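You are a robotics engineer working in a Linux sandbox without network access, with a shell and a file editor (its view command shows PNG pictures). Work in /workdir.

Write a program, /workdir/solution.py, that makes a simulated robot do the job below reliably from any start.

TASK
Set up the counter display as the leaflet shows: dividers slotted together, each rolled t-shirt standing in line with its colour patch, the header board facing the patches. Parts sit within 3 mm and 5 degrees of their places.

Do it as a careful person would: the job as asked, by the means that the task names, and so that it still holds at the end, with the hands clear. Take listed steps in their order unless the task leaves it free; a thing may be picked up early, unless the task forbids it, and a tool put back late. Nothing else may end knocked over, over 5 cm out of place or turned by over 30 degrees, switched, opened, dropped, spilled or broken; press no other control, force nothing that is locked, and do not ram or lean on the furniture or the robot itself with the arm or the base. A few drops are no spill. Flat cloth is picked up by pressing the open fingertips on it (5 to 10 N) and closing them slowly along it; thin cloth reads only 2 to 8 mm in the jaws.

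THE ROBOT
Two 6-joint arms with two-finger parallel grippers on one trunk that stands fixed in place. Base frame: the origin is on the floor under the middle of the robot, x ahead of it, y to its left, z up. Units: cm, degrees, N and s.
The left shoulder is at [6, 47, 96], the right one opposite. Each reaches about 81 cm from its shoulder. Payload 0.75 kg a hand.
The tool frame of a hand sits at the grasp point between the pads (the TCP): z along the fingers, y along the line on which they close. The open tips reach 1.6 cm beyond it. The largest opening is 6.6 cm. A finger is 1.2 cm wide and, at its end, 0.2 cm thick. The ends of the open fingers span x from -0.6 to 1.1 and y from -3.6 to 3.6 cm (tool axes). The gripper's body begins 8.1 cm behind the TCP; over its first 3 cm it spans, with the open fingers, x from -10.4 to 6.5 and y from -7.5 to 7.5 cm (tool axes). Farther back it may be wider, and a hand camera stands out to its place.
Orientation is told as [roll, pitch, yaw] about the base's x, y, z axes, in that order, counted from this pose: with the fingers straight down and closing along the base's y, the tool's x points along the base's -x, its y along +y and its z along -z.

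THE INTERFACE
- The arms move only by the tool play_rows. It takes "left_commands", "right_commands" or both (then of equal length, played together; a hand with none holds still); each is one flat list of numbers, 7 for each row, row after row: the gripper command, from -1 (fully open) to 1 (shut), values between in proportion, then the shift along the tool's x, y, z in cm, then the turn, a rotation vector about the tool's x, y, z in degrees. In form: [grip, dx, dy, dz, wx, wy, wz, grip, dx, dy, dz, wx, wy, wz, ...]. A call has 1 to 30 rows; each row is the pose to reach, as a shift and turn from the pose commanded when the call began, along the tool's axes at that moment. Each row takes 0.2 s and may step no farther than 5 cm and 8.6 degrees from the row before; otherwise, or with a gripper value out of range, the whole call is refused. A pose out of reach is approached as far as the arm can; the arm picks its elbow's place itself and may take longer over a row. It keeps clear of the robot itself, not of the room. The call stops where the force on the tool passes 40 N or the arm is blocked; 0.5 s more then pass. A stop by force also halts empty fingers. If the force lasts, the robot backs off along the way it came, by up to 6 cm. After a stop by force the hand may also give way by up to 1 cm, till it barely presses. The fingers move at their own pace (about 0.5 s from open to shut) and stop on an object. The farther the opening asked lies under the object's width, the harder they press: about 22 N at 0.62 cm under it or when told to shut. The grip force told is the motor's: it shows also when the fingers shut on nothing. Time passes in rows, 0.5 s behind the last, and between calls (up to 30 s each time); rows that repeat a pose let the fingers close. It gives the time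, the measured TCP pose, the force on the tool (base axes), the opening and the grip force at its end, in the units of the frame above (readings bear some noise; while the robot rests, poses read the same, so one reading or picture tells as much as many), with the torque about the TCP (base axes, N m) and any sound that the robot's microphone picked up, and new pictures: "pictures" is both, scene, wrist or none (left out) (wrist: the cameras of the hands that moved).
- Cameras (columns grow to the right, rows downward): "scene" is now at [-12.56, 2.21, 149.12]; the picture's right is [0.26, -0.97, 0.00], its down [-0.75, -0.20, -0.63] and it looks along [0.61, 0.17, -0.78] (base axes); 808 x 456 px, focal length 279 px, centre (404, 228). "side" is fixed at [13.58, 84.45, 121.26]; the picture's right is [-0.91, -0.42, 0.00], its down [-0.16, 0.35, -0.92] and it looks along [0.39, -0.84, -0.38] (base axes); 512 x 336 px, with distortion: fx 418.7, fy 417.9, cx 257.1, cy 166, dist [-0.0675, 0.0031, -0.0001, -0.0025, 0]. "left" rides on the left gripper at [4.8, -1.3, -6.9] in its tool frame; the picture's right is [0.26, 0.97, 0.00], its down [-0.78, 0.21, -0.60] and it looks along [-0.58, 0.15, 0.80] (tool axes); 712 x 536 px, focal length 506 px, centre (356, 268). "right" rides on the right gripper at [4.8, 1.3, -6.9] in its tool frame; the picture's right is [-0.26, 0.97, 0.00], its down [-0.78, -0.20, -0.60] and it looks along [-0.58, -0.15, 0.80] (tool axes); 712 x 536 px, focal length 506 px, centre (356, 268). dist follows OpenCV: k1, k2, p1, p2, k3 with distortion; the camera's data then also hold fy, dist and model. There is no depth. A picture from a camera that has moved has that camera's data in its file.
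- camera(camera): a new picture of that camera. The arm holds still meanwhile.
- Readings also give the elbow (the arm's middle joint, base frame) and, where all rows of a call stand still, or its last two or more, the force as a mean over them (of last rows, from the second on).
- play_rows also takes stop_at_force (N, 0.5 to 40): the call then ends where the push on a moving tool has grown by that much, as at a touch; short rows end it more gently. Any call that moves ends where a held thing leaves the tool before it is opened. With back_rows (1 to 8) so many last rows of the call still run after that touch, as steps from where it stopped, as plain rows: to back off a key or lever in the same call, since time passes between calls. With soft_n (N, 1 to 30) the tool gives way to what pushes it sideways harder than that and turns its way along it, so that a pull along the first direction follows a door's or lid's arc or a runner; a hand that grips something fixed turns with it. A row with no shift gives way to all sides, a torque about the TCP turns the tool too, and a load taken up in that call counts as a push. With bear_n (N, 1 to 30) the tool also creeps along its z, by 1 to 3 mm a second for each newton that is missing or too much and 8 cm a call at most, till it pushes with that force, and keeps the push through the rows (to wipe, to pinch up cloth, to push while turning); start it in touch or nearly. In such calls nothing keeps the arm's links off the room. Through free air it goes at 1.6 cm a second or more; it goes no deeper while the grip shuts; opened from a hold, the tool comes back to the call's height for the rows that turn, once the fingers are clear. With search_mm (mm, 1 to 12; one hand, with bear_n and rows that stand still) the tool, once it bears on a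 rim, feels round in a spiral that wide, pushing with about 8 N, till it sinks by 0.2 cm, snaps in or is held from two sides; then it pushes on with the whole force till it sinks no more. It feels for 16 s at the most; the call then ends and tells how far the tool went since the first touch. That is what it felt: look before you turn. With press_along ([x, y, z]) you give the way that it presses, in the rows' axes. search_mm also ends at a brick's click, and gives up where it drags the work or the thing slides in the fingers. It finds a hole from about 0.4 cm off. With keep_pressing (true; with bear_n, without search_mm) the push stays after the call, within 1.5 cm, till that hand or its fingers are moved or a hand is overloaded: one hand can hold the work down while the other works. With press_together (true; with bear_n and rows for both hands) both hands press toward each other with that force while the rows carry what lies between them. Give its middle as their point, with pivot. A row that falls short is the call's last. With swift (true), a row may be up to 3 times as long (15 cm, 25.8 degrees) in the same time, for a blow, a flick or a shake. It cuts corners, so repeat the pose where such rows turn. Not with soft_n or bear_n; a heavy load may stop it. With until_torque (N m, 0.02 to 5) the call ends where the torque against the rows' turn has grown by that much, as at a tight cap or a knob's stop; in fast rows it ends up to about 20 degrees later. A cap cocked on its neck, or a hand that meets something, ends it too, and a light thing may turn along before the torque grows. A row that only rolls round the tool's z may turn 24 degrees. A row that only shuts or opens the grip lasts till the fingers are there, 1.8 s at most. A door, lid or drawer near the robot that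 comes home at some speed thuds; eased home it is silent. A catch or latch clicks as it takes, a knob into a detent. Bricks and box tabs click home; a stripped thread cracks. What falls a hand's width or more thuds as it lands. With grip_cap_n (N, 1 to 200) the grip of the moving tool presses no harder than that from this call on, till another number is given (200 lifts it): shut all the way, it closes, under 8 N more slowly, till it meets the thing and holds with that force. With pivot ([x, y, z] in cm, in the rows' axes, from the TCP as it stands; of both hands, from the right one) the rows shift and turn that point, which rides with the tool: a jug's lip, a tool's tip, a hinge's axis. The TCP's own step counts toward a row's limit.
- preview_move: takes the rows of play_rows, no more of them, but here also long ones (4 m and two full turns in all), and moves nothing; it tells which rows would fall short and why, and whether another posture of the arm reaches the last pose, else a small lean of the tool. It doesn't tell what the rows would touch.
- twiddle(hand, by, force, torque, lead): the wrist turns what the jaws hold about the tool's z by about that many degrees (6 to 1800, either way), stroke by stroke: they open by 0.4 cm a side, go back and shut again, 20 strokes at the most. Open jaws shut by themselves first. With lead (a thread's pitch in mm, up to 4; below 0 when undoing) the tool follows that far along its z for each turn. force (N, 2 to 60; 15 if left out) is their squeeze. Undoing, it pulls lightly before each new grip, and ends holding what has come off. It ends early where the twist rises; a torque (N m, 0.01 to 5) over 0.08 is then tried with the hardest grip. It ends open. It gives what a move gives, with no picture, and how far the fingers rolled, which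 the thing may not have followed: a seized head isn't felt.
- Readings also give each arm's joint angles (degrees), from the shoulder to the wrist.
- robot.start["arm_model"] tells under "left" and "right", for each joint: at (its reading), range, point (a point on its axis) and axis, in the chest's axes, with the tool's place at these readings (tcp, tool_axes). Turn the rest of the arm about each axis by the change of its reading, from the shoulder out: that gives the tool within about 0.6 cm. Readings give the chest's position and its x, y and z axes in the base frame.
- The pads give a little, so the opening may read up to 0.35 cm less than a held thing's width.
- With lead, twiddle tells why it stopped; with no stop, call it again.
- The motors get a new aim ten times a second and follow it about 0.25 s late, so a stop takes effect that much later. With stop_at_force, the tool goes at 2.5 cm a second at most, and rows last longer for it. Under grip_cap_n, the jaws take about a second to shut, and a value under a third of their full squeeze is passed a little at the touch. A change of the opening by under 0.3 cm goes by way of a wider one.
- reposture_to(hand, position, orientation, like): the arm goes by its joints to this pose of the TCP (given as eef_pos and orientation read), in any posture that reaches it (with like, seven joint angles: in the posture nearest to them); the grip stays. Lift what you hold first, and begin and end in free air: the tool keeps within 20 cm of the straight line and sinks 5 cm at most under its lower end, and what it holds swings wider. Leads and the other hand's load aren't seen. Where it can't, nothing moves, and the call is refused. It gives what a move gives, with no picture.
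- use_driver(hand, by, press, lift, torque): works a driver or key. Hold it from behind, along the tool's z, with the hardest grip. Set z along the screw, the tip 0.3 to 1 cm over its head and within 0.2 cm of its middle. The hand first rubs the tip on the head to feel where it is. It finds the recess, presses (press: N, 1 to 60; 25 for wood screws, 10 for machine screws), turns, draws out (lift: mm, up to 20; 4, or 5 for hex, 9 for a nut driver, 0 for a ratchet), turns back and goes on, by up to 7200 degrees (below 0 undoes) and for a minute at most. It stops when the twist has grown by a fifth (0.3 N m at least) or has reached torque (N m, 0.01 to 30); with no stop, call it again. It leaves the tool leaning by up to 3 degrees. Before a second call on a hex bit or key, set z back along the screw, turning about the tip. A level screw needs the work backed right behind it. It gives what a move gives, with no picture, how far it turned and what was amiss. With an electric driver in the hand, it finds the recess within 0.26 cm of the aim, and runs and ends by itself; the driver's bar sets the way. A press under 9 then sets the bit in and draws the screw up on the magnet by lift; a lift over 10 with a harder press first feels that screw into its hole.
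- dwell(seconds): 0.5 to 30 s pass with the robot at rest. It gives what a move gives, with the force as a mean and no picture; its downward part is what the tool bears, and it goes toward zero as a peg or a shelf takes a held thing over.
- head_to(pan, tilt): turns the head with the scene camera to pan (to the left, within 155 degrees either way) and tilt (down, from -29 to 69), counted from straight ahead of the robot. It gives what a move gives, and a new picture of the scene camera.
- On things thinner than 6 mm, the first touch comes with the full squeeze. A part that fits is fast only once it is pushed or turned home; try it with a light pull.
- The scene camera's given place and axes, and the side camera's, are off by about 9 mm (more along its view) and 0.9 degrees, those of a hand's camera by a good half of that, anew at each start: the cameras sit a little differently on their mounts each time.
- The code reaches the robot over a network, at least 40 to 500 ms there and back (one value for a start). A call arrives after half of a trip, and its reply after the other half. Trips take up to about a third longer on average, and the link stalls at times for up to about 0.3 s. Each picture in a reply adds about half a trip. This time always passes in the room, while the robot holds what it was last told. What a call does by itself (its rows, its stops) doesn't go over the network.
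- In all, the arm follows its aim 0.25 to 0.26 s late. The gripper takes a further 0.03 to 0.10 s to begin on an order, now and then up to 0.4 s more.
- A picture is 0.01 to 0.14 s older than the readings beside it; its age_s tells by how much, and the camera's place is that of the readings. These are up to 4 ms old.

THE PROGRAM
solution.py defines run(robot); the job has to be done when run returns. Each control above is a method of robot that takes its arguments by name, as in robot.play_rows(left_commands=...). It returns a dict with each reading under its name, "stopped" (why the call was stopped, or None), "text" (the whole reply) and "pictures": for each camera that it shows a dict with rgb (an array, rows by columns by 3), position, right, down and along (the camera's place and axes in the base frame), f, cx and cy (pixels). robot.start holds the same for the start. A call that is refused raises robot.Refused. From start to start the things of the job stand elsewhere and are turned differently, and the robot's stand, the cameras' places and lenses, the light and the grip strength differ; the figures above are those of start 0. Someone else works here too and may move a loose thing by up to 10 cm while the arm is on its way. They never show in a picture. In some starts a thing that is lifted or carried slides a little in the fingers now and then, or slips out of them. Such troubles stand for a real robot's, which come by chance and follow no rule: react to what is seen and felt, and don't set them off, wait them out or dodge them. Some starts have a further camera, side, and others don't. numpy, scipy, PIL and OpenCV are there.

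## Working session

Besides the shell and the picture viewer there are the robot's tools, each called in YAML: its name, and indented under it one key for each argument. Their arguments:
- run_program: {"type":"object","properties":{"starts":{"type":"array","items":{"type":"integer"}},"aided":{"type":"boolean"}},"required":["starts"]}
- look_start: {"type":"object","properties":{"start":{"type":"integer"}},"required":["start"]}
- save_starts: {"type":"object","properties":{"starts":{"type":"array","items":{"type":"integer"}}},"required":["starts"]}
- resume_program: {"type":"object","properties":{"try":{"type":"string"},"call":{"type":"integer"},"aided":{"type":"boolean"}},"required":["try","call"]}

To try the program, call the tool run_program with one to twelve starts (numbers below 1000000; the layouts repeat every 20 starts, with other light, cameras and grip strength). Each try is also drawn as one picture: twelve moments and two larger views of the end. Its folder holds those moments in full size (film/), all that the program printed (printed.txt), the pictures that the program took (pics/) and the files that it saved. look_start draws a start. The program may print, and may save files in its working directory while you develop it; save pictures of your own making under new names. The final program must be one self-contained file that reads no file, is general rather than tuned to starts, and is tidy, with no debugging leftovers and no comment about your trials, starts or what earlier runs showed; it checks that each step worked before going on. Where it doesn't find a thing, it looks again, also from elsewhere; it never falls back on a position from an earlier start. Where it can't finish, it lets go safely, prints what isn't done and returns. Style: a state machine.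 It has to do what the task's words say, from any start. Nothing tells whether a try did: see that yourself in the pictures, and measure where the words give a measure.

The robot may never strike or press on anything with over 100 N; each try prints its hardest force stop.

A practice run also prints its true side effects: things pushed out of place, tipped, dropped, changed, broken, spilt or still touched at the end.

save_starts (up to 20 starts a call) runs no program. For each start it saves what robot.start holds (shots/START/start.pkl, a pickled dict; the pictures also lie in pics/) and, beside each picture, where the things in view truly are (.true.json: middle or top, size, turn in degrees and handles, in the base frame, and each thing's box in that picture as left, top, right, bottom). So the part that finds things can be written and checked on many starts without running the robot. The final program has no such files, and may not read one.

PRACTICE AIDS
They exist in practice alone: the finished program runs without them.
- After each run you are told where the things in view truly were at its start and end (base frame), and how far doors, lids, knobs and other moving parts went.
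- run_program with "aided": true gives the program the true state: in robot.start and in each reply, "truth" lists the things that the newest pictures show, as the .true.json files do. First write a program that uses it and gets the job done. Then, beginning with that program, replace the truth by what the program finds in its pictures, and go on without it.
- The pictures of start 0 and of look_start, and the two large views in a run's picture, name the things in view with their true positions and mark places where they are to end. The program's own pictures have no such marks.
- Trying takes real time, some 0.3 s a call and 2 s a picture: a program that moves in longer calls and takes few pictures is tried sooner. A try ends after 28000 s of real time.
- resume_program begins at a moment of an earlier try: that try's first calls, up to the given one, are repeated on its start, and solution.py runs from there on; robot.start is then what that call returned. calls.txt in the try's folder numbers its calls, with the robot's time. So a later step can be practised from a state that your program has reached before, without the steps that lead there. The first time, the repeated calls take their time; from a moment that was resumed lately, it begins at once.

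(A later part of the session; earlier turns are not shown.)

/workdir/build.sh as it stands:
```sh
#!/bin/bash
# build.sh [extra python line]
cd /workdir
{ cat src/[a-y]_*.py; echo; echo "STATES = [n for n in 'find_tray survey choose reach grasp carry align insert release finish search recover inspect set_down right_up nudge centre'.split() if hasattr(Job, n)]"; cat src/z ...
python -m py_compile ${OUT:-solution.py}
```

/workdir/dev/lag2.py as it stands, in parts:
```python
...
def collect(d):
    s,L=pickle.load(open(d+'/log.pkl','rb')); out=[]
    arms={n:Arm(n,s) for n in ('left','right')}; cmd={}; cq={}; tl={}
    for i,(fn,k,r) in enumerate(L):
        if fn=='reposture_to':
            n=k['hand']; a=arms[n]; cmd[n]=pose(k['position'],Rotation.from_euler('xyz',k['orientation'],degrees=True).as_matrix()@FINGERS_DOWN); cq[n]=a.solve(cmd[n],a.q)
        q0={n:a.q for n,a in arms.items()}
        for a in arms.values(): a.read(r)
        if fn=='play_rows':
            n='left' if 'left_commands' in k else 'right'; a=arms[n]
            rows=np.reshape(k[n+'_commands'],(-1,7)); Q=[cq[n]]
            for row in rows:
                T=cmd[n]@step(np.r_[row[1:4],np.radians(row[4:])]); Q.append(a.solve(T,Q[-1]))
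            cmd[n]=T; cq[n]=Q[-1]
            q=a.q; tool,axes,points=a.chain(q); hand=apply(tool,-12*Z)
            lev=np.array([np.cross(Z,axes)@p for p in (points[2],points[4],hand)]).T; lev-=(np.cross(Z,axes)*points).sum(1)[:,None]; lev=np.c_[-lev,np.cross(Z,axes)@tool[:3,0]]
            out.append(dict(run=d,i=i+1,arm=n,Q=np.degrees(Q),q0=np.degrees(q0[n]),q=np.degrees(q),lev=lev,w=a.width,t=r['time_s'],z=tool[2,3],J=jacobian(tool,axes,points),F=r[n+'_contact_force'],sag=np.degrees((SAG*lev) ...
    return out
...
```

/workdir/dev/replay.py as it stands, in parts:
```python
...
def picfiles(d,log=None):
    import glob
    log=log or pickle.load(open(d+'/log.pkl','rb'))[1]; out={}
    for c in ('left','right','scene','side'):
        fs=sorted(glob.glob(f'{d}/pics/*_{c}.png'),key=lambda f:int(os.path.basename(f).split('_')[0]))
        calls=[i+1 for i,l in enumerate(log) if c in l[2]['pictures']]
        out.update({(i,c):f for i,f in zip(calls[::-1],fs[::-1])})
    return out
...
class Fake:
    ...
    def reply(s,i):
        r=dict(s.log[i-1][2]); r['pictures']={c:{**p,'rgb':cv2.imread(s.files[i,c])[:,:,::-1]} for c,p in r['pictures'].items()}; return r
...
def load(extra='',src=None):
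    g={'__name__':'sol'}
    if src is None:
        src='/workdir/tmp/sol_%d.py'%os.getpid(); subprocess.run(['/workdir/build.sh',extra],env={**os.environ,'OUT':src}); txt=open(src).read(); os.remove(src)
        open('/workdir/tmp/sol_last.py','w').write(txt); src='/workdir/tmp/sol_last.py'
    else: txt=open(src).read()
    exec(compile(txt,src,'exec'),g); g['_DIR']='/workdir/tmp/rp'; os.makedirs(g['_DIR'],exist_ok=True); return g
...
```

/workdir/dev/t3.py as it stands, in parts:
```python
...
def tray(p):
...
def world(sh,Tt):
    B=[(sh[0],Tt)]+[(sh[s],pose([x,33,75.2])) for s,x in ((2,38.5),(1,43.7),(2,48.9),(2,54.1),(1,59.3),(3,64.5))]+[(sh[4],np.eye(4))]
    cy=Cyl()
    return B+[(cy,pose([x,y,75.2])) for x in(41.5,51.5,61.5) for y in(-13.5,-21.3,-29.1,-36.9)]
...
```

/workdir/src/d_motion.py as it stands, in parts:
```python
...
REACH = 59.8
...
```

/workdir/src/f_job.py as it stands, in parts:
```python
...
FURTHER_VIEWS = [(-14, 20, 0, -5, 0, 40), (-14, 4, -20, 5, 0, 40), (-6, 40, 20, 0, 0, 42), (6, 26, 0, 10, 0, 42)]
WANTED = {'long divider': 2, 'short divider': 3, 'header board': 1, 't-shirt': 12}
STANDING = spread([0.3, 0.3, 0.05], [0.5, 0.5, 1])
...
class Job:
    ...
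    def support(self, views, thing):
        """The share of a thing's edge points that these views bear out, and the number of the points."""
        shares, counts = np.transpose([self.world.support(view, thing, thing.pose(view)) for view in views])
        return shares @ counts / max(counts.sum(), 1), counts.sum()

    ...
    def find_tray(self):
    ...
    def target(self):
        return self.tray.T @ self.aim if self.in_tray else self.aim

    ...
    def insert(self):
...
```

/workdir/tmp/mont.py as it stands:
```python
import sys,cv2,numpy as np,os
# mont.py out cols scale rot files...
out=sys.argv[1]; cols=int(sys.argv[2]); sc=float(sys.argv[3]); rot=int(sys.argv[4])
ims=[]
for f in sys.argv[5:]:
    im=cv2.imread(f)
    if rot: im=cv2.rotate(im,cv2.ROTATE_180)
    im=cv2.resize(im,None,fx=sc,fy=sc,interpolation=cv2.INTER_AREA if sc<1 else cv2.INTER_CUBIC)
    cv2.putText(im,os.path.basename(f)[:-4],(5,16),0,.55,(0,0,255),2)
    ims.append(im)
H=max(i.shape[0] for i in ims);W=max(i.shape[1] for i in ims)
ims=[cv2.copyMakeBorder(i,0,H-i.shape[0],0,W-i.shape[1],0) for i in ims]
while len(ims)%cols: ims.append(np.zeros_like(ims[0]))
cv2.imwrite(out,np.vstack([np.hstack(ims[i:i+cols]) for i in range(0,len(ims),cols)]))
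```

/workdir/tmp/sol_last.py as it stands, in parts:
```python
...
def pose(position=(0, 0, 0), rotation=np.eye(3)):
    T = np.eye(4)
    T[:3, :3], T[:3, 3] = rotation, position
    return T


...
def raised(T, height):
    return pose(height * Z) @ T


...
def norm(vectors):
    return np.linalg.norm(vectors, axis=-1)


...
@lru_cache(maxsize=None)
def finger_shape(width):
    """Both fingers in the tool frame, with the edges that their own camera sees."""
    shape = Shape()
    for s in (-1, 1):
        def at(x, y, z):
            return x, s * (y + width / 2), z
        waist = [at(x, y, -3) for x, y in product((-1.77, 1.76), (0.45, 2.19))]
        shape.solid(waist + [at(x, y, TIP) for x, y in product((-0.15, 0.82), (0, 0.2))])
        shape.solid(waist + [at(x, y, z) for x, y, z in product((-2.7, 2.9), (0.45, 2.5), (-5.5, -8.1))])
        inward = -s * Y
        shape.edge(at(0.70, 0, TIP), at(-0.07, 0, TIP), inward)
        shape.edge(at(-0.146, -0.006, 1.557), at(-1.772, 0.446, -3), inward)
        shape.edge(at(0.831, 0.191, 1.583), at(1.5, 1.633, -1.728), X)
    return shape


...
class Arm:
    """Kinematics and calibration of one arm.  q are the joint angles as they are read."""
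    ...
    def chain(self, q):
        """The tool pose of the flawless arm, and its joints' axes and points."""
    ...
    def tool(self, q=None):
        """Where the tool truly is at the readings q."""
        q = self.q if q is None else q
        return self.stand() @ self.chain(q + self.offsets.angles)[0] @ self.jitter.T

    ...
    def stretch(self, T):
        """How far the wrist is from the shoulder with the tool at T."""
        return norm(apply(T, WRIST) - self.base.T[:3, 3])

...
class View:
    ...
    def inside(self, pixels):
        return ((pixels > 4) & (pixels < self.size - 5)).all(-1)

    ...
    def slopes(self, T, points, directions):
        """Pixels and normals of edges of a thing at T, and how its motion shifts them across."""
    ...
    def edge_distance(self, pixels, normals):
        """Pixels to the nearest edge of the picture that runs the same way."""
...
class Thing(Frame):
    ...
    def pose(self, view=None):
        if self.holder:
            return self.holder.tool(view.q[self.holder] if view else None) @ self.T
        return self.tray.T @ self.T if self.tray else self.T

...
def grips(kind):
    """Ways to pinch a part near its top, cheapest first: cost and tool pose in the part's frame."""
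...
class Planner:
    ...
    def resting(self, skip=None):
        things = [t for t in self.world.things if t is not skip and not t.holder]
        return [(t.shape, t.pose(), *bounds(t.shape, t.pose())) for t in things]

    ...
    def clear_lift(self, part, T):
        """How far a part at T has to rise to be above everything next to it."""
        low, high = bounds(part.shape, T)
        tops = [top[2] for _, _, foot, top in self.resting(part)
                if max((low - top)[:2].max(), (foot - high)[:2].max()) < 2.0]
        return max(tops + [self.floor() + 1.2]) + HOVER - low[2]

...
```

View /workdir/tmp/m.png

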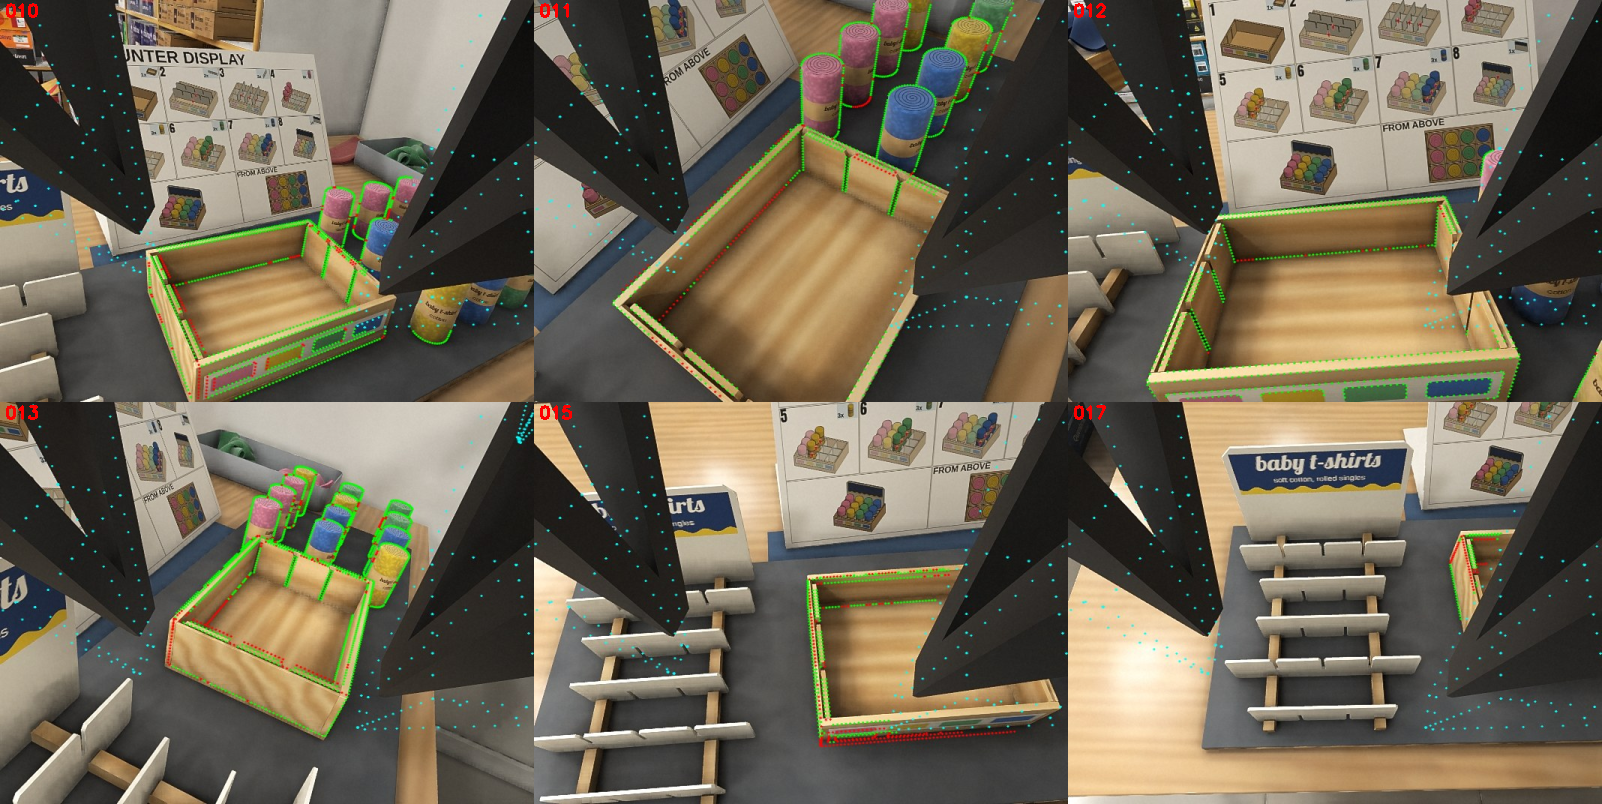

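```bash
cd /workdir; python tmp/mont.py tmp/m.png 3 0.75 0 runs/009_start28/ov/{266,143}.jpg runs/009_start26/ov/{172,206,372,381}.jpg; grep -E "^ *(1[0-9]|2[0-9]|3[0-2]) +look" runs/009_start28/trace.txt | cut -c1-150
```

```text
 10  look 10 l cam 0.80 tr:0.94/880 [-0.29 -0.47 -0.37 0.00 0.00 0.48] 0.4s
 11  look 11 l cam 1.52 tr:0.90/537 [0.46 0.07 -0.09 0.00 0.00 -0.89] 0.2s
 12  look 12 l cam 1.03 tr:0.96/822 [0.57 -0.12 -0.78 0.00 0.00 0.13] 0.3s
 13  look 13 l cam 0.67 tr:0.90/648 [-0.18 -0.45 -0.37 0.00 0.00 -0.00] 0.2s
 15  look 15 l cam 0.16 tr:0.91/787 [0.08 -0.12 0.08 0.00 0.00 0.01] 0.2s
 16  look 16 l cam 0.12 tr:0.90/915 [-0.02 -0.11 -0.05 0.00 0.00 0.04] 0.2s
 17  look 17 l cam 0.08 tr:0.85/283 [-0.06 0.03 -0.05 0.00 0.00 -0.01] 0.2s
 18  look 18 l cam 0.09 tr:0.91/129 [-0.05 0.02 -0.06 0.00 0.00 -0.03] 0.2s
 20  look 20 r cam 0.63 tr:0.93/915 [0.39 0.34 0.25 -0.00 -0.00 0.45] 0.4s
 21  look 21 r cam 0.88 tr:0.85/888 [0.12 0.35 -0.19 0.00 0.00 0.08] 0.3s
 22  look 22 r cam 0.21 tr:0.93/785 [0.08 0.02 0.04 -0.00 -0.00 0.08] 0.2s
 23  look 23 r cam 0.00 tr:0.59/915 0.2s
 24  look 24 r cam 0.22 tr:0.89/475 [0.01 0.13 -0.17 -0.00 -0.00 0.18] 0.2s
 25  look 25 r cam 0.00 tr:0.55/915 0.3s
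 26  look 26 r cam 0.29 tr:0.93/246 [-0.03 -0.03 0.20 -0.00 -0.00 -0.04] 0.2s
 27  look 27 r cam 0.43 tr:0.85/170 [-0.00 0.06 -0.37 -0.00 -0.00 0.02] 0.2s
 28  look 10 l cam 0.01 tr:0.94/917 0.4s
 28  look 11 l cam 0.01 tr:0.90/542 0.3s
 28  look 12 l cam 0.00 tr:0.96/833 sh:0.62/21 he:0.52/21 0.4s
 28  look 13 l cam 0.01 tr:0.90/648 0.4s
 28  look 15 l cam 0.01 tr:0.91/789 0.2s
 28  look 16 l cam 0.01 tr:0.91/915 0.4s
 28  look 17 l cam 0.01 tr:0.84/290 0.2s
 28  look 18 l cam 0.01 tr:0.91/130 0.2s
 28  look 20 r cam 0.01 tr:0.93/916 lo:0.33/12 sh:0.41/34 0.7s
 28  look 21 r cam 0.00 tr:0.84/899 0.4s
 28  look 22 r cam 0.00 tr:0.89/825 lo:0.61/31 t-0:0.47/15 0.4s
 28  look 23 r cam 0.04 tr:0.76/852 t-1:0.28/79 t-3:0.46/39 t-3:0.08/12 0.8s
 28  look 24 r cam 0.01 tr:0.88/476 t-0:0.00/15 0.5s
 28  look 25 r cam 0.05 tr:0.84/848 t-2:0.42/33 0.8s
 28  look 26 r cam 0.01 tr:0.92/239 0.3s
 28  look 27 r cam 0.02 tr:0.84/173 0.3s
 29  look 29 l cam 0.02 tr:0.90/361 lo:0.94/154 t-0:0.40/25 t-0:0.50/40 t-0:0.55/44 [-0.00 -0.10 0.01 0.02 0.16 -0.05] 1.2s
```

View /workdir/tmp/m.png

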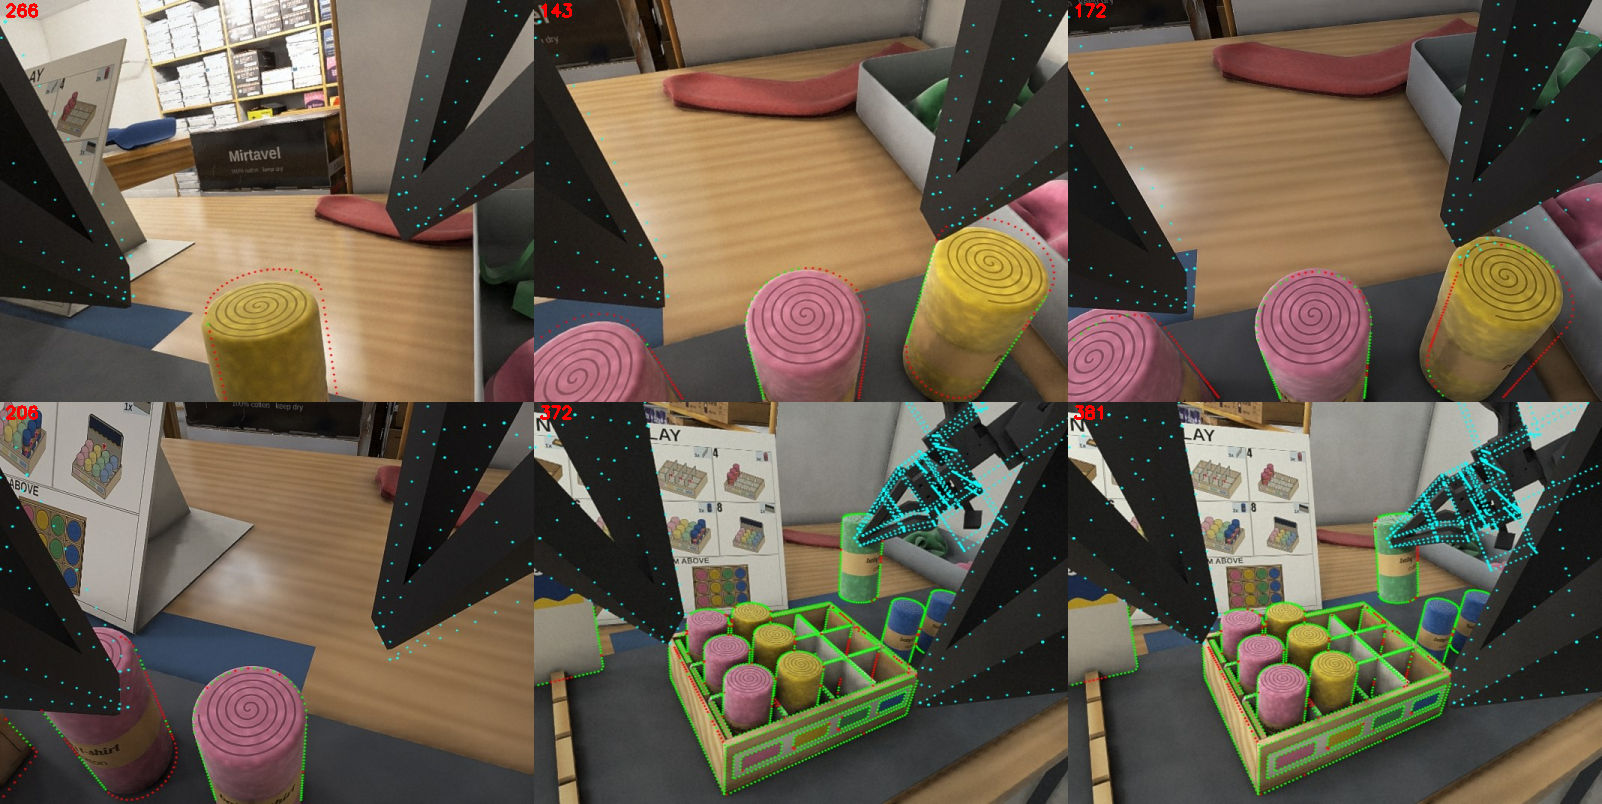

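```bash
cd /workdir; cat > dev/v2.py <<'EOF'
import sys,glob; sys.path.insert(0,'/workdir/dev')
from replay import *
g=load()
globals().update({k:v for k,v in g.items() if not k.startswith('__')})
import __main__
for s in (24,25,27,32,33,35):
    fs=sorted(glob.glob(f'runs/009_start{s}/st/*.pkl'))
    for f in fs[::-1]:
        job,state=g['_load'](f,None)
        part=[t for t in job.world.things if t.kind=='header board'][0]
        if state=='choose' and not part.tray: break
    pl=job.planner; arm=job.arms[0]; target=job.tray.T@job.places[-1].T; source=part.pose()
    obst=pl.resting(part); rows=[]
    lt,ls=pl.clear_lift(part,target),pl.clear_lift(part,source)
    for cost,grip in grips(part.kind):
        st=[arm.stretch(target@grip),arm.stretch(raised(target@grip,lt)),arm.stretch(source@grip),arm.stretch(raised(source@grip,ls))]
        rows.append((max(st),cost,np.degrees(np.arccos(-grip[2,2])),*grip[1:3,3],*st))
    rows.sort(); print(s,f,lt,ls); print(np.array(rows[:3]))
    ok=[r for r in rows if r[0]<REACH]; print(len(ok))
EOF
python dev/v2.py; grep -h "plan left he" runs/009_start*/trace.txt runs/008_start0/trace.txt| cut -c1-200
```

```text
24 runs/009_start24/st/381.pkl 10.378430484752386 2.7210318246831235
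[[59.77  3.47 65.    2.87 15.64 58.15 59.75 59.55 59.77]
 [59.83  3.6  65.    3.37 15.64 57.97 59.57 59.62 59.83]
 [59.88  4.47 65.    2.87 16.14 58.19 59.88 59.58 59.82]]
1
25 runs/009_start25/st/387.pkl 10.370687309783335 2.731566110159804
[[59.74  3.47 65.    2.87 15.64 58.13 59.73 59.53 59.74]
 [59.8   3.6  65.    3.37 15.64 57.94 59.55 59.59 59.8 ]
 [59.85  4.6  65.    3.37 16.14 57.98 59.67 59.62 59.85]]
2
27 runs/009_start27/st/379.pkl 10.387720871000965 2.7209584355077254
[[59.83  3.47 65.    2.87 15.64 58.2  59.79 59.62 59.83]
 [59.9   3.6  65.    3.37 15.64 58.01 59.61 59.69 59.9 ]
 [59.91  4.47 65.    2.87 16.14 58.24 59.91 59.65 59.89]]
0
32 runs/009_start32/st/376.pkl 10.40567994747883 2.71805224786263
[[59.54  3.47 65.    2.87 15.64 57.94 59.54 59.3  59.51]
 [59.57  3.6  65.    3.37 15.64 57.75 59.36 59.36 59.57]
 [59.62  4.6  65.    3.37 16.14 57.79 59.48 59.39 59.62]]
11
33 runs/009_start33/st/384.pkl 10.372923616378372 2.7219385066200203
[[59.31  3.6  65.    3.37 15.64 57.7  59.31 59.1  59.31]
 [59.37  3.75 65.    3.87 15.64 57.52 59.12 59.16 59.37]
 [59.43  4.75 65.    3.87 16.14 57.55 59.25 59.19 59.43]]
24
35 runs/009_start35/st/384.pkl 10.389448168291636 2.6893823533781784
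[[59.    3.47 65.    2.87 15.64 57.35 58.96 58.79 59.  ]
 [59.06  3.6  65.    3.37 15.64 57.16 58.77 58.86 59.06]
 [59.08  4.47 65.    2.87 16.14 57.39 59.08 58.82 59.05]]
55
376 == plan left he [64.78 33.00 75.31] -> [59.54 3.98 75.92] cost 8.70 tilt 65 grip [-0.00 4.37 15.64] yaw [-90.11 -89.94] str [59.50 57.39]
399 == plan left he [64.78 33.00 75.31] -> [59.54 3.98 75.92] cost 8.70 tilt 65 grip [-0.00 4.37 15.64] yaw [-90.11 -89.94] str [59.50 57.39]
384 == plan left he [64.72 32.38 74.84] -> [59.22 3.39 75.44] cost 8.29 tilt 65 grip [-0.00 4.37 15.64] yaw [-90.53 -90.53] str [59.23 57.34]
408 == plan left he [64.72 32.38 74.84] -> [59.22 3.39 75.44] cost 8.29 tilt 65 grip [-0.00 4.37 15.64] yaw [-90.53 -90.53] str [59.23 57.33]
384 == plan left he [64.55 32.91 75.02] -> [59.24 3.92 75.61] cost 7.57 tilt 65 grip [-0.00 4.37 15.64] yaw [-90.11 -89.96] str [59.00 56.80]
407 == plan left he [64.55 32.91 75.02] -> [59.24 3.92 75.61] cost 7.57 tilt 65 grip [-0.00 4.37 15.64] yaw [-90.11 -89.96] str [59.00 56.79]
416 == plan left he [64.68 32.54 75.17] -> [59.27 3.59 75.78] cost 8.28 tilt 65 grip [-0.00 4.37 15.64] yaw [-90.42 -90.22] str [59.33 57.18]
440 == plan left he [64.68 32.54 75.17] -> [59.27 3.59 75.78] cost 8.28 tilt 65 grip [-0.00 4.37 15.64] yaw [-90.42 -90.22] str [59.33 57.18]
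```

```bash
cd /workdir; cat > dev/v3.py <<'EOF'
import sys,glob; sys.path.insert(0,'/workdir/dev')
from replay import *
g=load()
globals().update({k:v for k,v in g.items() if not k.startswith('__')})
start,log=pickle.load(open('runs/009_start26/log.pkl','rb'))
a=Arm('right',start); print(np.degrees(a.limits).T, a.shoulder)
for e in range(0,40,4):
    q=a.q.copy(); q[2]=np.radians(-e+20); print(-e+20, a.stretch(a.chain(q)[0]))
for i in list(range(330,345))+list(range(360,383)):
    print(i+1,log[i][0],log[i][2]['right_joint angles'],log[i][2]['right_contact_force'],log[i][2]['stopped'])
EOF
python dev/v3.py; grep -vE "check|found" runs/009_start26/trace.txt | awk '$1>=325 && $1<=383' | grep -v " end " | cut -c1-190 | tail -62
```

```text
[[-175. -104.    2. -175. -105. -175.]
 [ 175.   70.  178.  175.  126.  175.]] [  5.99 -47.01  96.01]
20 60.41226773424175
16 60.53658253070014
12 60.587149682293074
8 60.56390756356936
4 60.46688449935356
0 60.29619873034203
-4 60.052058269491226
-8 59.73476064938445
-12 59.34469256090647
-16 58.88232938369913
331 play_rows [55.8, 52.4, 0.0, 54.3, -6.8, 41.6, 0.4] [-0.2, -0.1, 0.1] None
332 play_rows [55.5, 52.3, 0.0, 54.3, -6.8, 41.4, -0.2] [0.7, 1.9, -0.6] None
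333 play_rows [55.5, 52.3, 0.0, 54.7, -6.6, 41.2, -0.2] [-0.1, 1.2, -0.5] None
334 play_rows [55.7, 45.5, 0.0, 61.5, -7.0, 40.4, 0.4] [1.1, 2.6, -0.5] None
335 play_rows [56.1, 35.9, 0.0, 69.5, -7.7, 41.7, 1.0] [0.2, 0.2, -0.1] None
336 play_rows [56.1, 35.9, 0.0, 69.5, -7.7, 41.7, 1.0] [0.7, -0.6, 0.3] None
337 play_rows [59.4, 35.4, 0.0, 74.7, -21.5, 35.4, 23.1] [-1.4, 0.3, -0.5] None
338 play_rows [57.7, 50.2, 0.0, 60.7, -20.6, 34.7, 21.1] [1.0, 0.2, -1.1] None
339 play_rows [57.6, 50.2, 0.0, 60.7, -20.5, 34.6, 20.8] [0.2, -0.8, 0.8] None
340 play_rows [57.9, 44.1, 0.0, 51.9, -16.0, 49.1, 15.4] [0.2, 0.9, -1.8] None
341 play_rows [58.2, 45.1, 0.0, 50.1, -16.4, 50.9, 15.2] [0.0, -0.5, -0.8] None
342 play_rows [58.2, 45.1, 0.0, 50.1, -16.4, 50.9, 15.2] [0.2, -0.3, -0.4] None
343 play_rows [58.2, 45.1, 0.0, 50.1, -16.4, 50.9, 15.2] [0.0, 0.5, -0.8] None
344 play_rows [57.9, 46.0, 0.0, 56.4, -18.2, 42.8, 17.7] [0.3, 0.3, 0.0] None
345 play_rows [58.1, 46.0, 0.0, 56.4, -18.3, 42.8, 17.8] [0.0, 1.1, 0.2] None
361 play_rows [15.9, -0.2, 0.0, 144.9, -39.6, -6.2, 25.3] [1.0, 0.4, -0.7] None
362 play_rows [44.2, 38.3, 0.0, 64.7, -175.4, -37.9, 165.3] [-2.4, -4.0, -0.8] None
363 play_rows [44.2, 38.3, 0.0, 64.6, -175.4, -37.9, 165.3] [-2.8, -3.2, 0.0] None
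364 play_rows [44.3, 38.4, 0.0, 64.6, -175.4, -37.9, 165.3] [-2.3, -3.5, -0.1] None
365 play_rows [43.8, 41.3, 0.0, 67.6, -175.5, -31.7, 165.5] [-0.4, -1.1, 3.6] None
366 play_rows [44.2, 41.4, 0.0, 67.4, -175.5, -31.8, 165.5] [2.0, 0.1, 1.4] None
367 play_rows [44.3, 41.3, 0.0, 67.4, -175.4, -32.0, 165.4] [1.9, 1.1, 2.4] None
368 play_rows [44.4, 41.3, 0.0, 67.5, -175.4, -31.9, 165.5] [2.4, 2.8, 1.7] None
369 play_rows [44.6, 41.9, 0.0, 67.3, -175.4, -29.5, 165.6] [0.8, 0.9, 9.3] None
370 play_rows [44.6, 41.9, 0.0, 67.3, -175.4, -29.6, 165.6] [0.3, -0.5, 8.5] None
371 play_rows [43.0, 30.9, 0.0, 75.7, -173.7, -32.0, 164.5] [0.3, -0.2, 0.3] None
372 play_rows [43.0, 30.9, 0.0, 75.8, -173.7, -32.0, 164.5] [0.0, 0.1, 0.5] None
373 play_rows [43.0, 30.9, 0.0, 75.8, -173.7, -32.0, 164.5] [0.0, 1.0, 1.4] None
374 play_rows [45.0, 38.9, 0.0, 77.8, -172.3, -13.8, 162.9] [0.8, 1.1, 2.0] None
375 play_rows [45.0, 38.7, 0.0, 78.1, -171.2, -13.6, 161.8] [0.8, 1.5, 0.7] None
376 play_rows [45.1, 38.8, 0.0, 78.0, -172.2, -13.6, 162.5] [2.6, 1.7, 0.7] None
377 play_rows [45.1, 38.8, 0.0, 77.9, -172.5, -13.8, 163.0] [1.5, 1.3, 1.4] None
378 play_rows [45.2, 39.5, 0.0, 77.9, -169.4, -10.6, 159.9] [3.0, 4.3, 7.4] None
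379 play_rows [45.2, 39.5, 0.0, 78.0, -169.3, -10.7, 159.9] [1.2, 2.2, 9.7] None
380 play_rows [43.7, 28.2, 0.0, 86.2, -168.6, -14.0, 159.9] [0.4, -0.1, 0.5] None
381 play_rows [43.7, 28.2, 0.0, 86.2, -168.6, -14.0, 159.9] [0.0, 0.0, -0.4] None
382 play_rows [43.7, 28.2, 0.0, 86.2, -168.6, -14.0, 159.9] [0.1, 0.2, 0.5] None
383 play_rows [43.8, 29.4, 0.0, 93.8, -130.9, -2.7, 122.8] [-1.9, -1.6, 1.2] None
325   settle [0.12 0.05 0.07 0.30 0.01 0.05] [-0.13 0.09 -0.22 0.32 -0.12 -0.26] [-1.00 1.00 1.00 1.00 -1.00 1.00]
327  look 327 l cam 0.00 tr:0.91/671 t-1*:0.89/63 [0.15 0.00 -0.05 -0.01 0.52 0.01] 0.5s
327 down 4.37 True tool [0.19 -0.09 -0.16 0.13 -0.20 0.02] part [0.12 -0.18 -0.18 -0.26 0.14 -0.01] tray [50.82 3.96 75.22] 0.38 w 4.27
329  look 329 l cam 0.00 tr:0.91/576 t-1*:0.90/30 [-0.12 -0.00 0.05 0.00 -0.98 -0.01] 0.5s
329 down -0.10 True tool [0.07 0.08 0.10 0.04 0.11 -0.20] part [0.11 0.18 0.11 0.76 -0.48 -0.21] tray [50.81 3.96 75.22] 0.41 w 4.27
329 insert -> centre t=1027 w 4.27
329 centre [0.11 0.18 0.00]
330 centre [0.22 -0.18 0.00]
331 centre [-0.11 0.11 0.00]
332 centre -> release t=1038 w 4.27
336  look 336 l cam 0.00 tr:0.90/748 t-1:0.91/55 [-0.03 -0.02 -0.03 0.09 -0.23 0.00] 0.6s
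336  look 335 r cam 0.01 tr:0.99/82 t-1:0.96/45 [0.02 -0.02 -0.05 0.30 0.28 0.00] 0.5s
336 placed t-shirt [[0.91 55] [0.96 45]] [0.28 0.60] [0.26 -0.11 -0.01 0.50 -0.34 -0.20]
336 == plan right t-1 [45.54 6.48 75.81] -> [45.28 6.59 75.82] cost 4.25 tilt 36 grip [-0.40 0.00 8.17] yaw [40.16 40.36] str [54.98 55.19]
337  look 337 r cam 0.01 tr:0.97/71 t-1:0.96/49 [-0.02 -0.01 0.01 0.04 -0.04 -0.00] 0.6s
338   settle [-0.18 0.11 0.06 0.21 0.09 0.10] [0.14 -0.14 0.17 0.16 -0.16 0.04] [-1.00 1.00 -1.00 1.00 1.00 -1.00]
340 grasp -> carry t=1061 w 4.28
341 carry -> align t=1063 w 4.28
342  look 342 l cam 0.00 tr:0.90/726 t-1*:0.90/81 [0.05 0.02 0.04 -0.24 0.86 0.16] 0.6s
343  look 343 r cam 0.01 tr:1.00/29 t-1*:0.68/56 [-0.05 0.08 -0.08 0.27 -0.16 -0.20] 0.4s
344   settle [-0.22 0.03 -0.09 -0.01 0.12 0.09] [0.17 -0.16 0.43 0.00 -0.18 0.15] [-1.00 1.00 1.00 -1.00 -1.00 1.00]
345   settle [-0.05 -0.09 -0.14 -0.01 0.19 -0.06] [-0.04 -0.12 0.44 0.12 -0.21 0.06] [1.00 -1.00 1.00 0.01 -1.00 1.00]
347  look 347 l cam 0.00 tr:0.91/646 t-1*:0.92/60 [0.11 0.00 -0.05 -0.01 0.55 0.01] 0.6s
347 down 4.37 True tool [-0.01 -0.00 -0.07 0.11 -0.06 -0.05] part [-0.11 -0.03 -0.10 -0.24 0.38 0.02] tray [50.80 3.97 75.22] 0.38 w 4.28
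349  look 349 l cam 0.00 tr:0.91/532 t-1*:0.87/31 [-0.05 0.00 0.07 0.00 -0.69 0.00] 0.5s
349 down -0.10 True tool [0.18 -0.01 0.10 -0.05 -0.26 0.04] part [0.25 0.09 0.09 0.56 -0.69 -0.01] tray [50.81 3.97 75.22] 0.40 w 4.28
349 insert -> centre t=1080 w 4.28
349 centre [0.25 0.09 -0.00]
350 centre [-0.07 -0.20 0.00]
351 centre [-0.22 0.04 0.00]
352 centre -> release t=1092 w 4.28
356  look 356 l cam 0.00 tr:0.91/737 t-1:0.92/53 [0.02 0.11 0.01 -0.10 -0.26 0.00] 0.5s
356  look 355 r cam 0.05 tr:0.97/73 t-1:1.00/45 [-0.02 0.02 0.00 0.31 0.18 -0.00] 0.5s
356 placed t-shirt [[0.92 53] [1.00 45]] [0.06 0.17] [0.02 0.07 0.01 0.16 0.06 -0.16]
356 == plan right t-2 [41.05 -37.06 75.19] -> [55.88 1.35 75.82] cost 4.49 tilt 40 grip [-0.48 0.00 8.14] yaw [20.00 40.32] str [23.26 56.48]
357  look 357 r cam 0.02 t-2:0.50/38 t-2:0.92/49 [0.08 -0.02 -0.02 0.02 0.02 -0.00] 0.5s
358   settle [0.53 0.26 0.19 0.99 -1.35 -0.22] [-0.01 0.57 -0.27 1.06 -1.91 -0.59] [1.00 1.00 -1.00 1.00 1.00 -1.00]
359   settle [-0.03 -0.12 -0.20 -0.11 0.51 -0.47] [-0.02 0.28 -0.11 0.87 0.39 -0.48] [-0.28 1.00 -1.00 1.00 -1.00 -1.00]
361 grasp -> carry t=1119 w 4.27
362 carry -> align t=1125 w 4.28
363  look 363 l cam 0.00 tr:0.90/743 t-2*:0.93/87 [0.04 -0.01 0.16 -0.03 0.14 0.03] 0.5s
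364  look 364 r cam 0.06 he:0.14/43 t-2*:0.81/53 [-0.22 0.09 -0.09 0.36 -0.51 -0.31] 0.4s
365   settle [2.40 2.70 0.42 -2.05 -0.84 -5.54] [2.18 8.59 -17.36 -2.85 -8.78 2.81] [1.00 1.00 -1.00 -1.00 -1.00 1.00]
366   settle [2.66 2.32 0.40 -2.08 -0.76 -5.98] [1.78 8.46 -17.11 -2.83 -8.74 2.83] [1.00 1.00 -1.00 -1.00 -1.00 1.00]
367   settle [2.78 2.30 0.37 -2.03 -0.96 -6.06] [1.73 8.56 -17.16 -2.96 -8.49 2.88] [1.00 1.00 -1.00 -1.00 -1.00 1.00]
368   settle [2.88 2.23 0.42 -2.02 -0.99 -6.12] [1.61 8.58 -17.27 -2.93 -8.59 2.82] [1.00 1.00 -1.00 -1.00 -1.00 1.00]
370  look 370 l cam 0.00 tr:0.88/739 lo:0.48/33 sh:0.57/14 t-2*:0.36/85 [-0.00 0.00 0.00 -0.00 -0.00 0.00] 0.9s
370 down 4.37 False tool [-2.51 -1.66 1.44 3.34 -0.57 5.96] part [-2.51 -1.18 1.48 3.29 -0.52 5.94] tray [50.82 3.98 75.22] 0.40 w 4.27
371 insert -> align t=1149 w 4.27
372  look 372 l cam 0.00 tr:0.89/777 sh:0.43/14 t-2*:0.92/87 [0.93 -0.03 -1.00 0.18 10.49 0.01] 0.7s
373  look 373 r cam 0.00 he:0.40/65 t-2*:0.50/52 [-0.00 -0.00 0.00 0.00 -0.01 -0.00] 0.4s
374   settle [2.76 1.97 0.53 -1.31 -0.67 -4.84] [1.19 6.17 -12.94 -6.03 -6.54 5.42] [1.00 1.00 -1.00 -1.00 1.00 1.00]
375   settle [2.93 1.93 0.52 -1.45 -0.70 -5.07] [1.12 6.33 -13.28 -7.14 -6.73 6.51] [1.00 1.00 -1.00 -1.00 -1.00 1.00]
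376   settle [2.92 1.90 0.52 -1.21 -0.49 -5.14] [1.04 6.28 -13.17 -6.17 -6.70 5.80] [1.00 1.00 -1.00 -1.00 -1.00 1.00]
377   settle [2.90 1.90 0.51 -1.24 -0.68 -4.97] [1.05 6.26 -13.05 -5.87 -6.51 5.28] [1.00 1.00 -1.00 -1.00 -1.00 1.00]
379  look 379 l cam 0.00 tr:0.89/737 lo:0.45/33 sh:0.50/14 t-2*:0.35/85 [0.00 -0.00 0.00 0.00 -0.00 -0.00] 0.7s
379 down 4.37 False tool [-2.49 -1.44 1.38 2.91 -1.26 5.00] part [-2.42 -1.01 1.42 2.92 -1.16 4.95] tray [50.82 3.99 75.22] 0.42 w 4.27
380 insert -> align t=1174 w 4.25
381  look 381 l cam 0.00 tr:0.90/778 sh:0.50/14 t-2*:0.85/88 [0.97 -0.04 -1.85 0.26 15.57 -0.06] 0.7s
382  look 382 r cam 0.01 t-2*:0.56/43 [0.01 -0.04 0.01 0.08 0.26 -0.18] 0.3s
383   settle [4.57 6.01 -1.84 5.69 -8.78 -2.25] [2.58 14.66 -16.37 153.93 -6.21 -153.18] [1.00 1.00 -1.00 -1.00 1.00 1.00]
383 Traceback (most recent call last):
```

```bash
cd /workdir; cat > dev/cal.py <<'EOF'
import sys,glob,time; sys.path.insert(0,'/workdir/dev')
from replay import *
TRUE={'long divider':[(43.7,33),(59.3,33)],'short divider':[(38.5,33),(48.9,33),(54.1,33)],'header board':[(64.5,33)],'t-shirt':[(x,y) for x in (41.5,51.5,61.5) for y in (-13.5,-21.3,-29.1,-36.9)]}
class Loose(Fake):
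    """Serves the recorded pictures in order, whatever is commanded."""
    def __init__(s,d):
        Fake.__init__(s,d); s.q={c:[i+1 for i,l in enumerate(s.log) if c in l[2]['pictures']] for c in ('left','right','scene')}; s.last=1
    def head_to(s,**k): s.last=s.q['scene'].pop(0); return s.reply(s.last)
    def reposture_to(s,**k): return {**s.log[s.last-1][2],'pictures':{}}
    def play_rows(s,**k):
        if k.get('pictures')=='wrist':
            c='left' if 'left_commands' in k else 'right'; s.last=s.q[c].pop(0); return s.reply(s.last)
        return {**s.log[s.last-1][2],'pictures':{}}
def bench(d,seed=0,extra='',verbose=False):
    g=load(extra); t0=time.process_time()
    job=g['Job'](g['_Rec'](Loose(d))); job.world.random=np.random.default_rng(seed)
    g['World'].absorb=g['_abs'] if verbose else g['_absorb']
    views=[]; V=g['View']; vi=V.__init__
    def keep(self,*a): vi(self,*a); views.append(self)
    V.__init__=keep
    g['Job'].rest=lambda s,a:None
    st=job.find_tray()
    while st.__name__ not in ('choose','search','finish'): st=st()
    w=job.world; errs={}
    for t in w.things[1:]:
        p=(g['inv'](job.tray.T)@t.pose())[:3,3]+[51.5,4,0]
        e=min((p-[x,y,0] for x,y in TRUE[t.kind]),key=np.linalg.norm); errs.setdefault(t.kind=='t-shirt',[]).append(np.linalg.norm(e))
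    out=f"{d[5:]} n={len(w.things)-1} boards {np.max(errs.get(False,[9])):.2f} shirts {np.max(errs.get(True,[9])):.2f}"
    for arm in job.arms:
        own=[v for v in views if v.arm is arm]; sup=np.array([w.support(v,t,t.pose(v)) for v in own for t in w.things])
        e=g['finger_shape'](6.6).edges; fs=[]
        for v in own:
            u,n,_=v.slopes(arm.tool(v.q[arm]),e[:,0],e[:,1]); k=v.inside(u); fs.append((v.edge_distance(u,n)[k]<1.5).mean())
        out+=f" | {arm.name[0]} sup {sup[:,0]@sup[:,1]/sup[:,1].sum():.3f} fing {np.mean(fs):.2f} off {np.degrees(arm.offsets.angles).round(1)} mount {arm.mount.T[:3,3].round(2)}"
    return out+f" {time.process_time()-t0:.0f}s",g,job,views
def one(a):
    try: return bench(*a)[0]
    except Exception as e:
        import traceback; return str(a)+traceback.format_exc()[-700:]
if __name__=='__main__':
    from multiprocessing import Pool
    ds=[os.path.dirname(f) for p in sys.argv[2:] for f in sorted(glob.glob(f'runs/{p}/log.pkl'))]
    with Pool(2,maxtasksperchild=1) as p:
        for r in p.imap(one,[(d,int(sys.argv[1])) for d in ds]): print(r,flush=True)
EOF
export OMP_NUM_THREADS=1 OPENBLAS_NUM_THREADS=1; time python dev/cal.py 0 '009_*'
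```

```text
009_start24 n=18 boards 0.08 shirts 0.05 | l sup 0.919 fing 0.56 off [ 0.2 -0.2 -0.4 -1.4 -1.1 -1.4] mount [ 4.92 -1.   -6.78] | r sup 0.891 fing 0.96 off [-0.2  0.5 -0.1  2.1 -0.2  0.1] mount [ 4.29  0.76 -6.71] 33s
009_start25 n=18 boards 0.09 shirts 0.07 | l sup 0.867 fing 0.92 off [-0.   0.1 -0.2  0.5 -1.1 -2.5] mount [ 3.92 -1.1  -6.56] | r sup 0.904 fing 0.94 off [ 0.   0.1  0.2 -0.8  0.9  2.8] mount [ 4.05  1.02 -6.31] 31s
009_start26 n=8 boards 0.08 shirts 1.93 | l sup 0.833 fing 0.64 off [ 0.6 -0.3 -0.1 -3.4  3.7 -2.5] mount [ 4.95 -1.26 -7.18] | r sup 0.527 fing 0.09 off [-1.   1.2  3.   3.5 -1.9  1.6] mount [ 4.13  2.36 -8.12] 37s
009_start27 n=18 boards 0.07 shirts 0.04 | l sup 0.900 fing 0.91 off [ 0.2 -0.   0.2 -1.5 -2.   3.7] mount [ 4.9  -1.08 -6.68] | r sup 0.896 fing 0.95 off [-0.   0.2 -0.1 -0.6  1.6 -2.6] mount [ 5.22  1.3  -7.45] 30s
009_start28 n=18 boards 0.07 shirts 0.16 | l sup 0.902 fing 0.63 off [-0.7  0.5  0.2  4.4 -0.3 -2.6] mount [ 4.68 -0.84 -5.68] | r sup 0.714 fing 0.03 off [ 0.1  1.1  0.9  1.1 -5.5  0.7] mount [ 4.48  1.56 -6.01] 30s
009_start29 n=18 boards 0.07 shirts 0.04 | l sup 0.878 fing 0.91 off [ 0.3  0.4 -0.8 -2.4 -0.8 -1.6] mount [ 4.69 -1.81 -6.93] | r sup 0.895 fing 0.92 off [ 0.1  0.  -0.  -0.5  1.1 -2.5] mount [ 4.7   1.22 -7.36] 30s
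009_start30 n=18 boards 0.07 shirts 0.04 | l sup 0.905 fing 0.93 off [ 0.2 -0.1 -0.3 -1.7 -1.9  0.9] mount [ 5.22 -1.58 -7.51] | r sup 0.874 fing 0.89 off [-0.  -0.2  0.2  0.3 -1.  -1.1] mount [ 4.37  1.26 -7.04] 33s
009_start32 n=18 boards 0.07 shirts 0.05 | l sup 0.883 fing 0.74 off [ 0.1 -0.4  0.2 -1.1 -1.2  0.3] mount [ 4.85 -1.11 -6.6 ] | r sup 0.870 fing 0.58 off [ 0.3  0.2 -0.1 -2.4  0.7  0.6] mount [ 4.06  0.73 -6.82] 35s
009_start33 n=18 boards 0.08 shirts 0.03 | l sup 0.917 fing 0.96 off [-0.1  0.3  0.1  2.5 -0.3  2.2] mount [ 4.96 -0.87 -7.55] | r sup 0.913 fing 0.64 off [ 0.1  0.2  0.7 -1.8  0.2 -0.3] mount [ 5.17  1.79 -7.3 ] 30s
009_start34 n=18 boards 0.05 shirts 0.05 | l sup 0.910 fing 0.35 off [ 0.2 -0.3 -0.1 -2.8 -2.1  0.3] mount [ 4.99 -0.41 -6.77] | r sup 0.875 fing 0.67 off [ 0.2 -0.5 -0.  -0.9 -3.3  1.1] mount [ 4.76  1.16 -7.09] 31s
009_start35 n=18 boards 0.06 shirts 0.06 | l sup 0.917 fing 0.50 off [ 0.2  0.3  0.2 -1.7  0.8  2. ] mount [ 4.16 -1.09 -6.41] | r sup 0.911 fing 0.74 off [ 0.3 -0.4 -0.1 -3.   0.3  3. ] mount [ 5.27  1.16 -7.39] 31s
real	3m10.471s
user	5m48.870s
sys	0m5.511s
```

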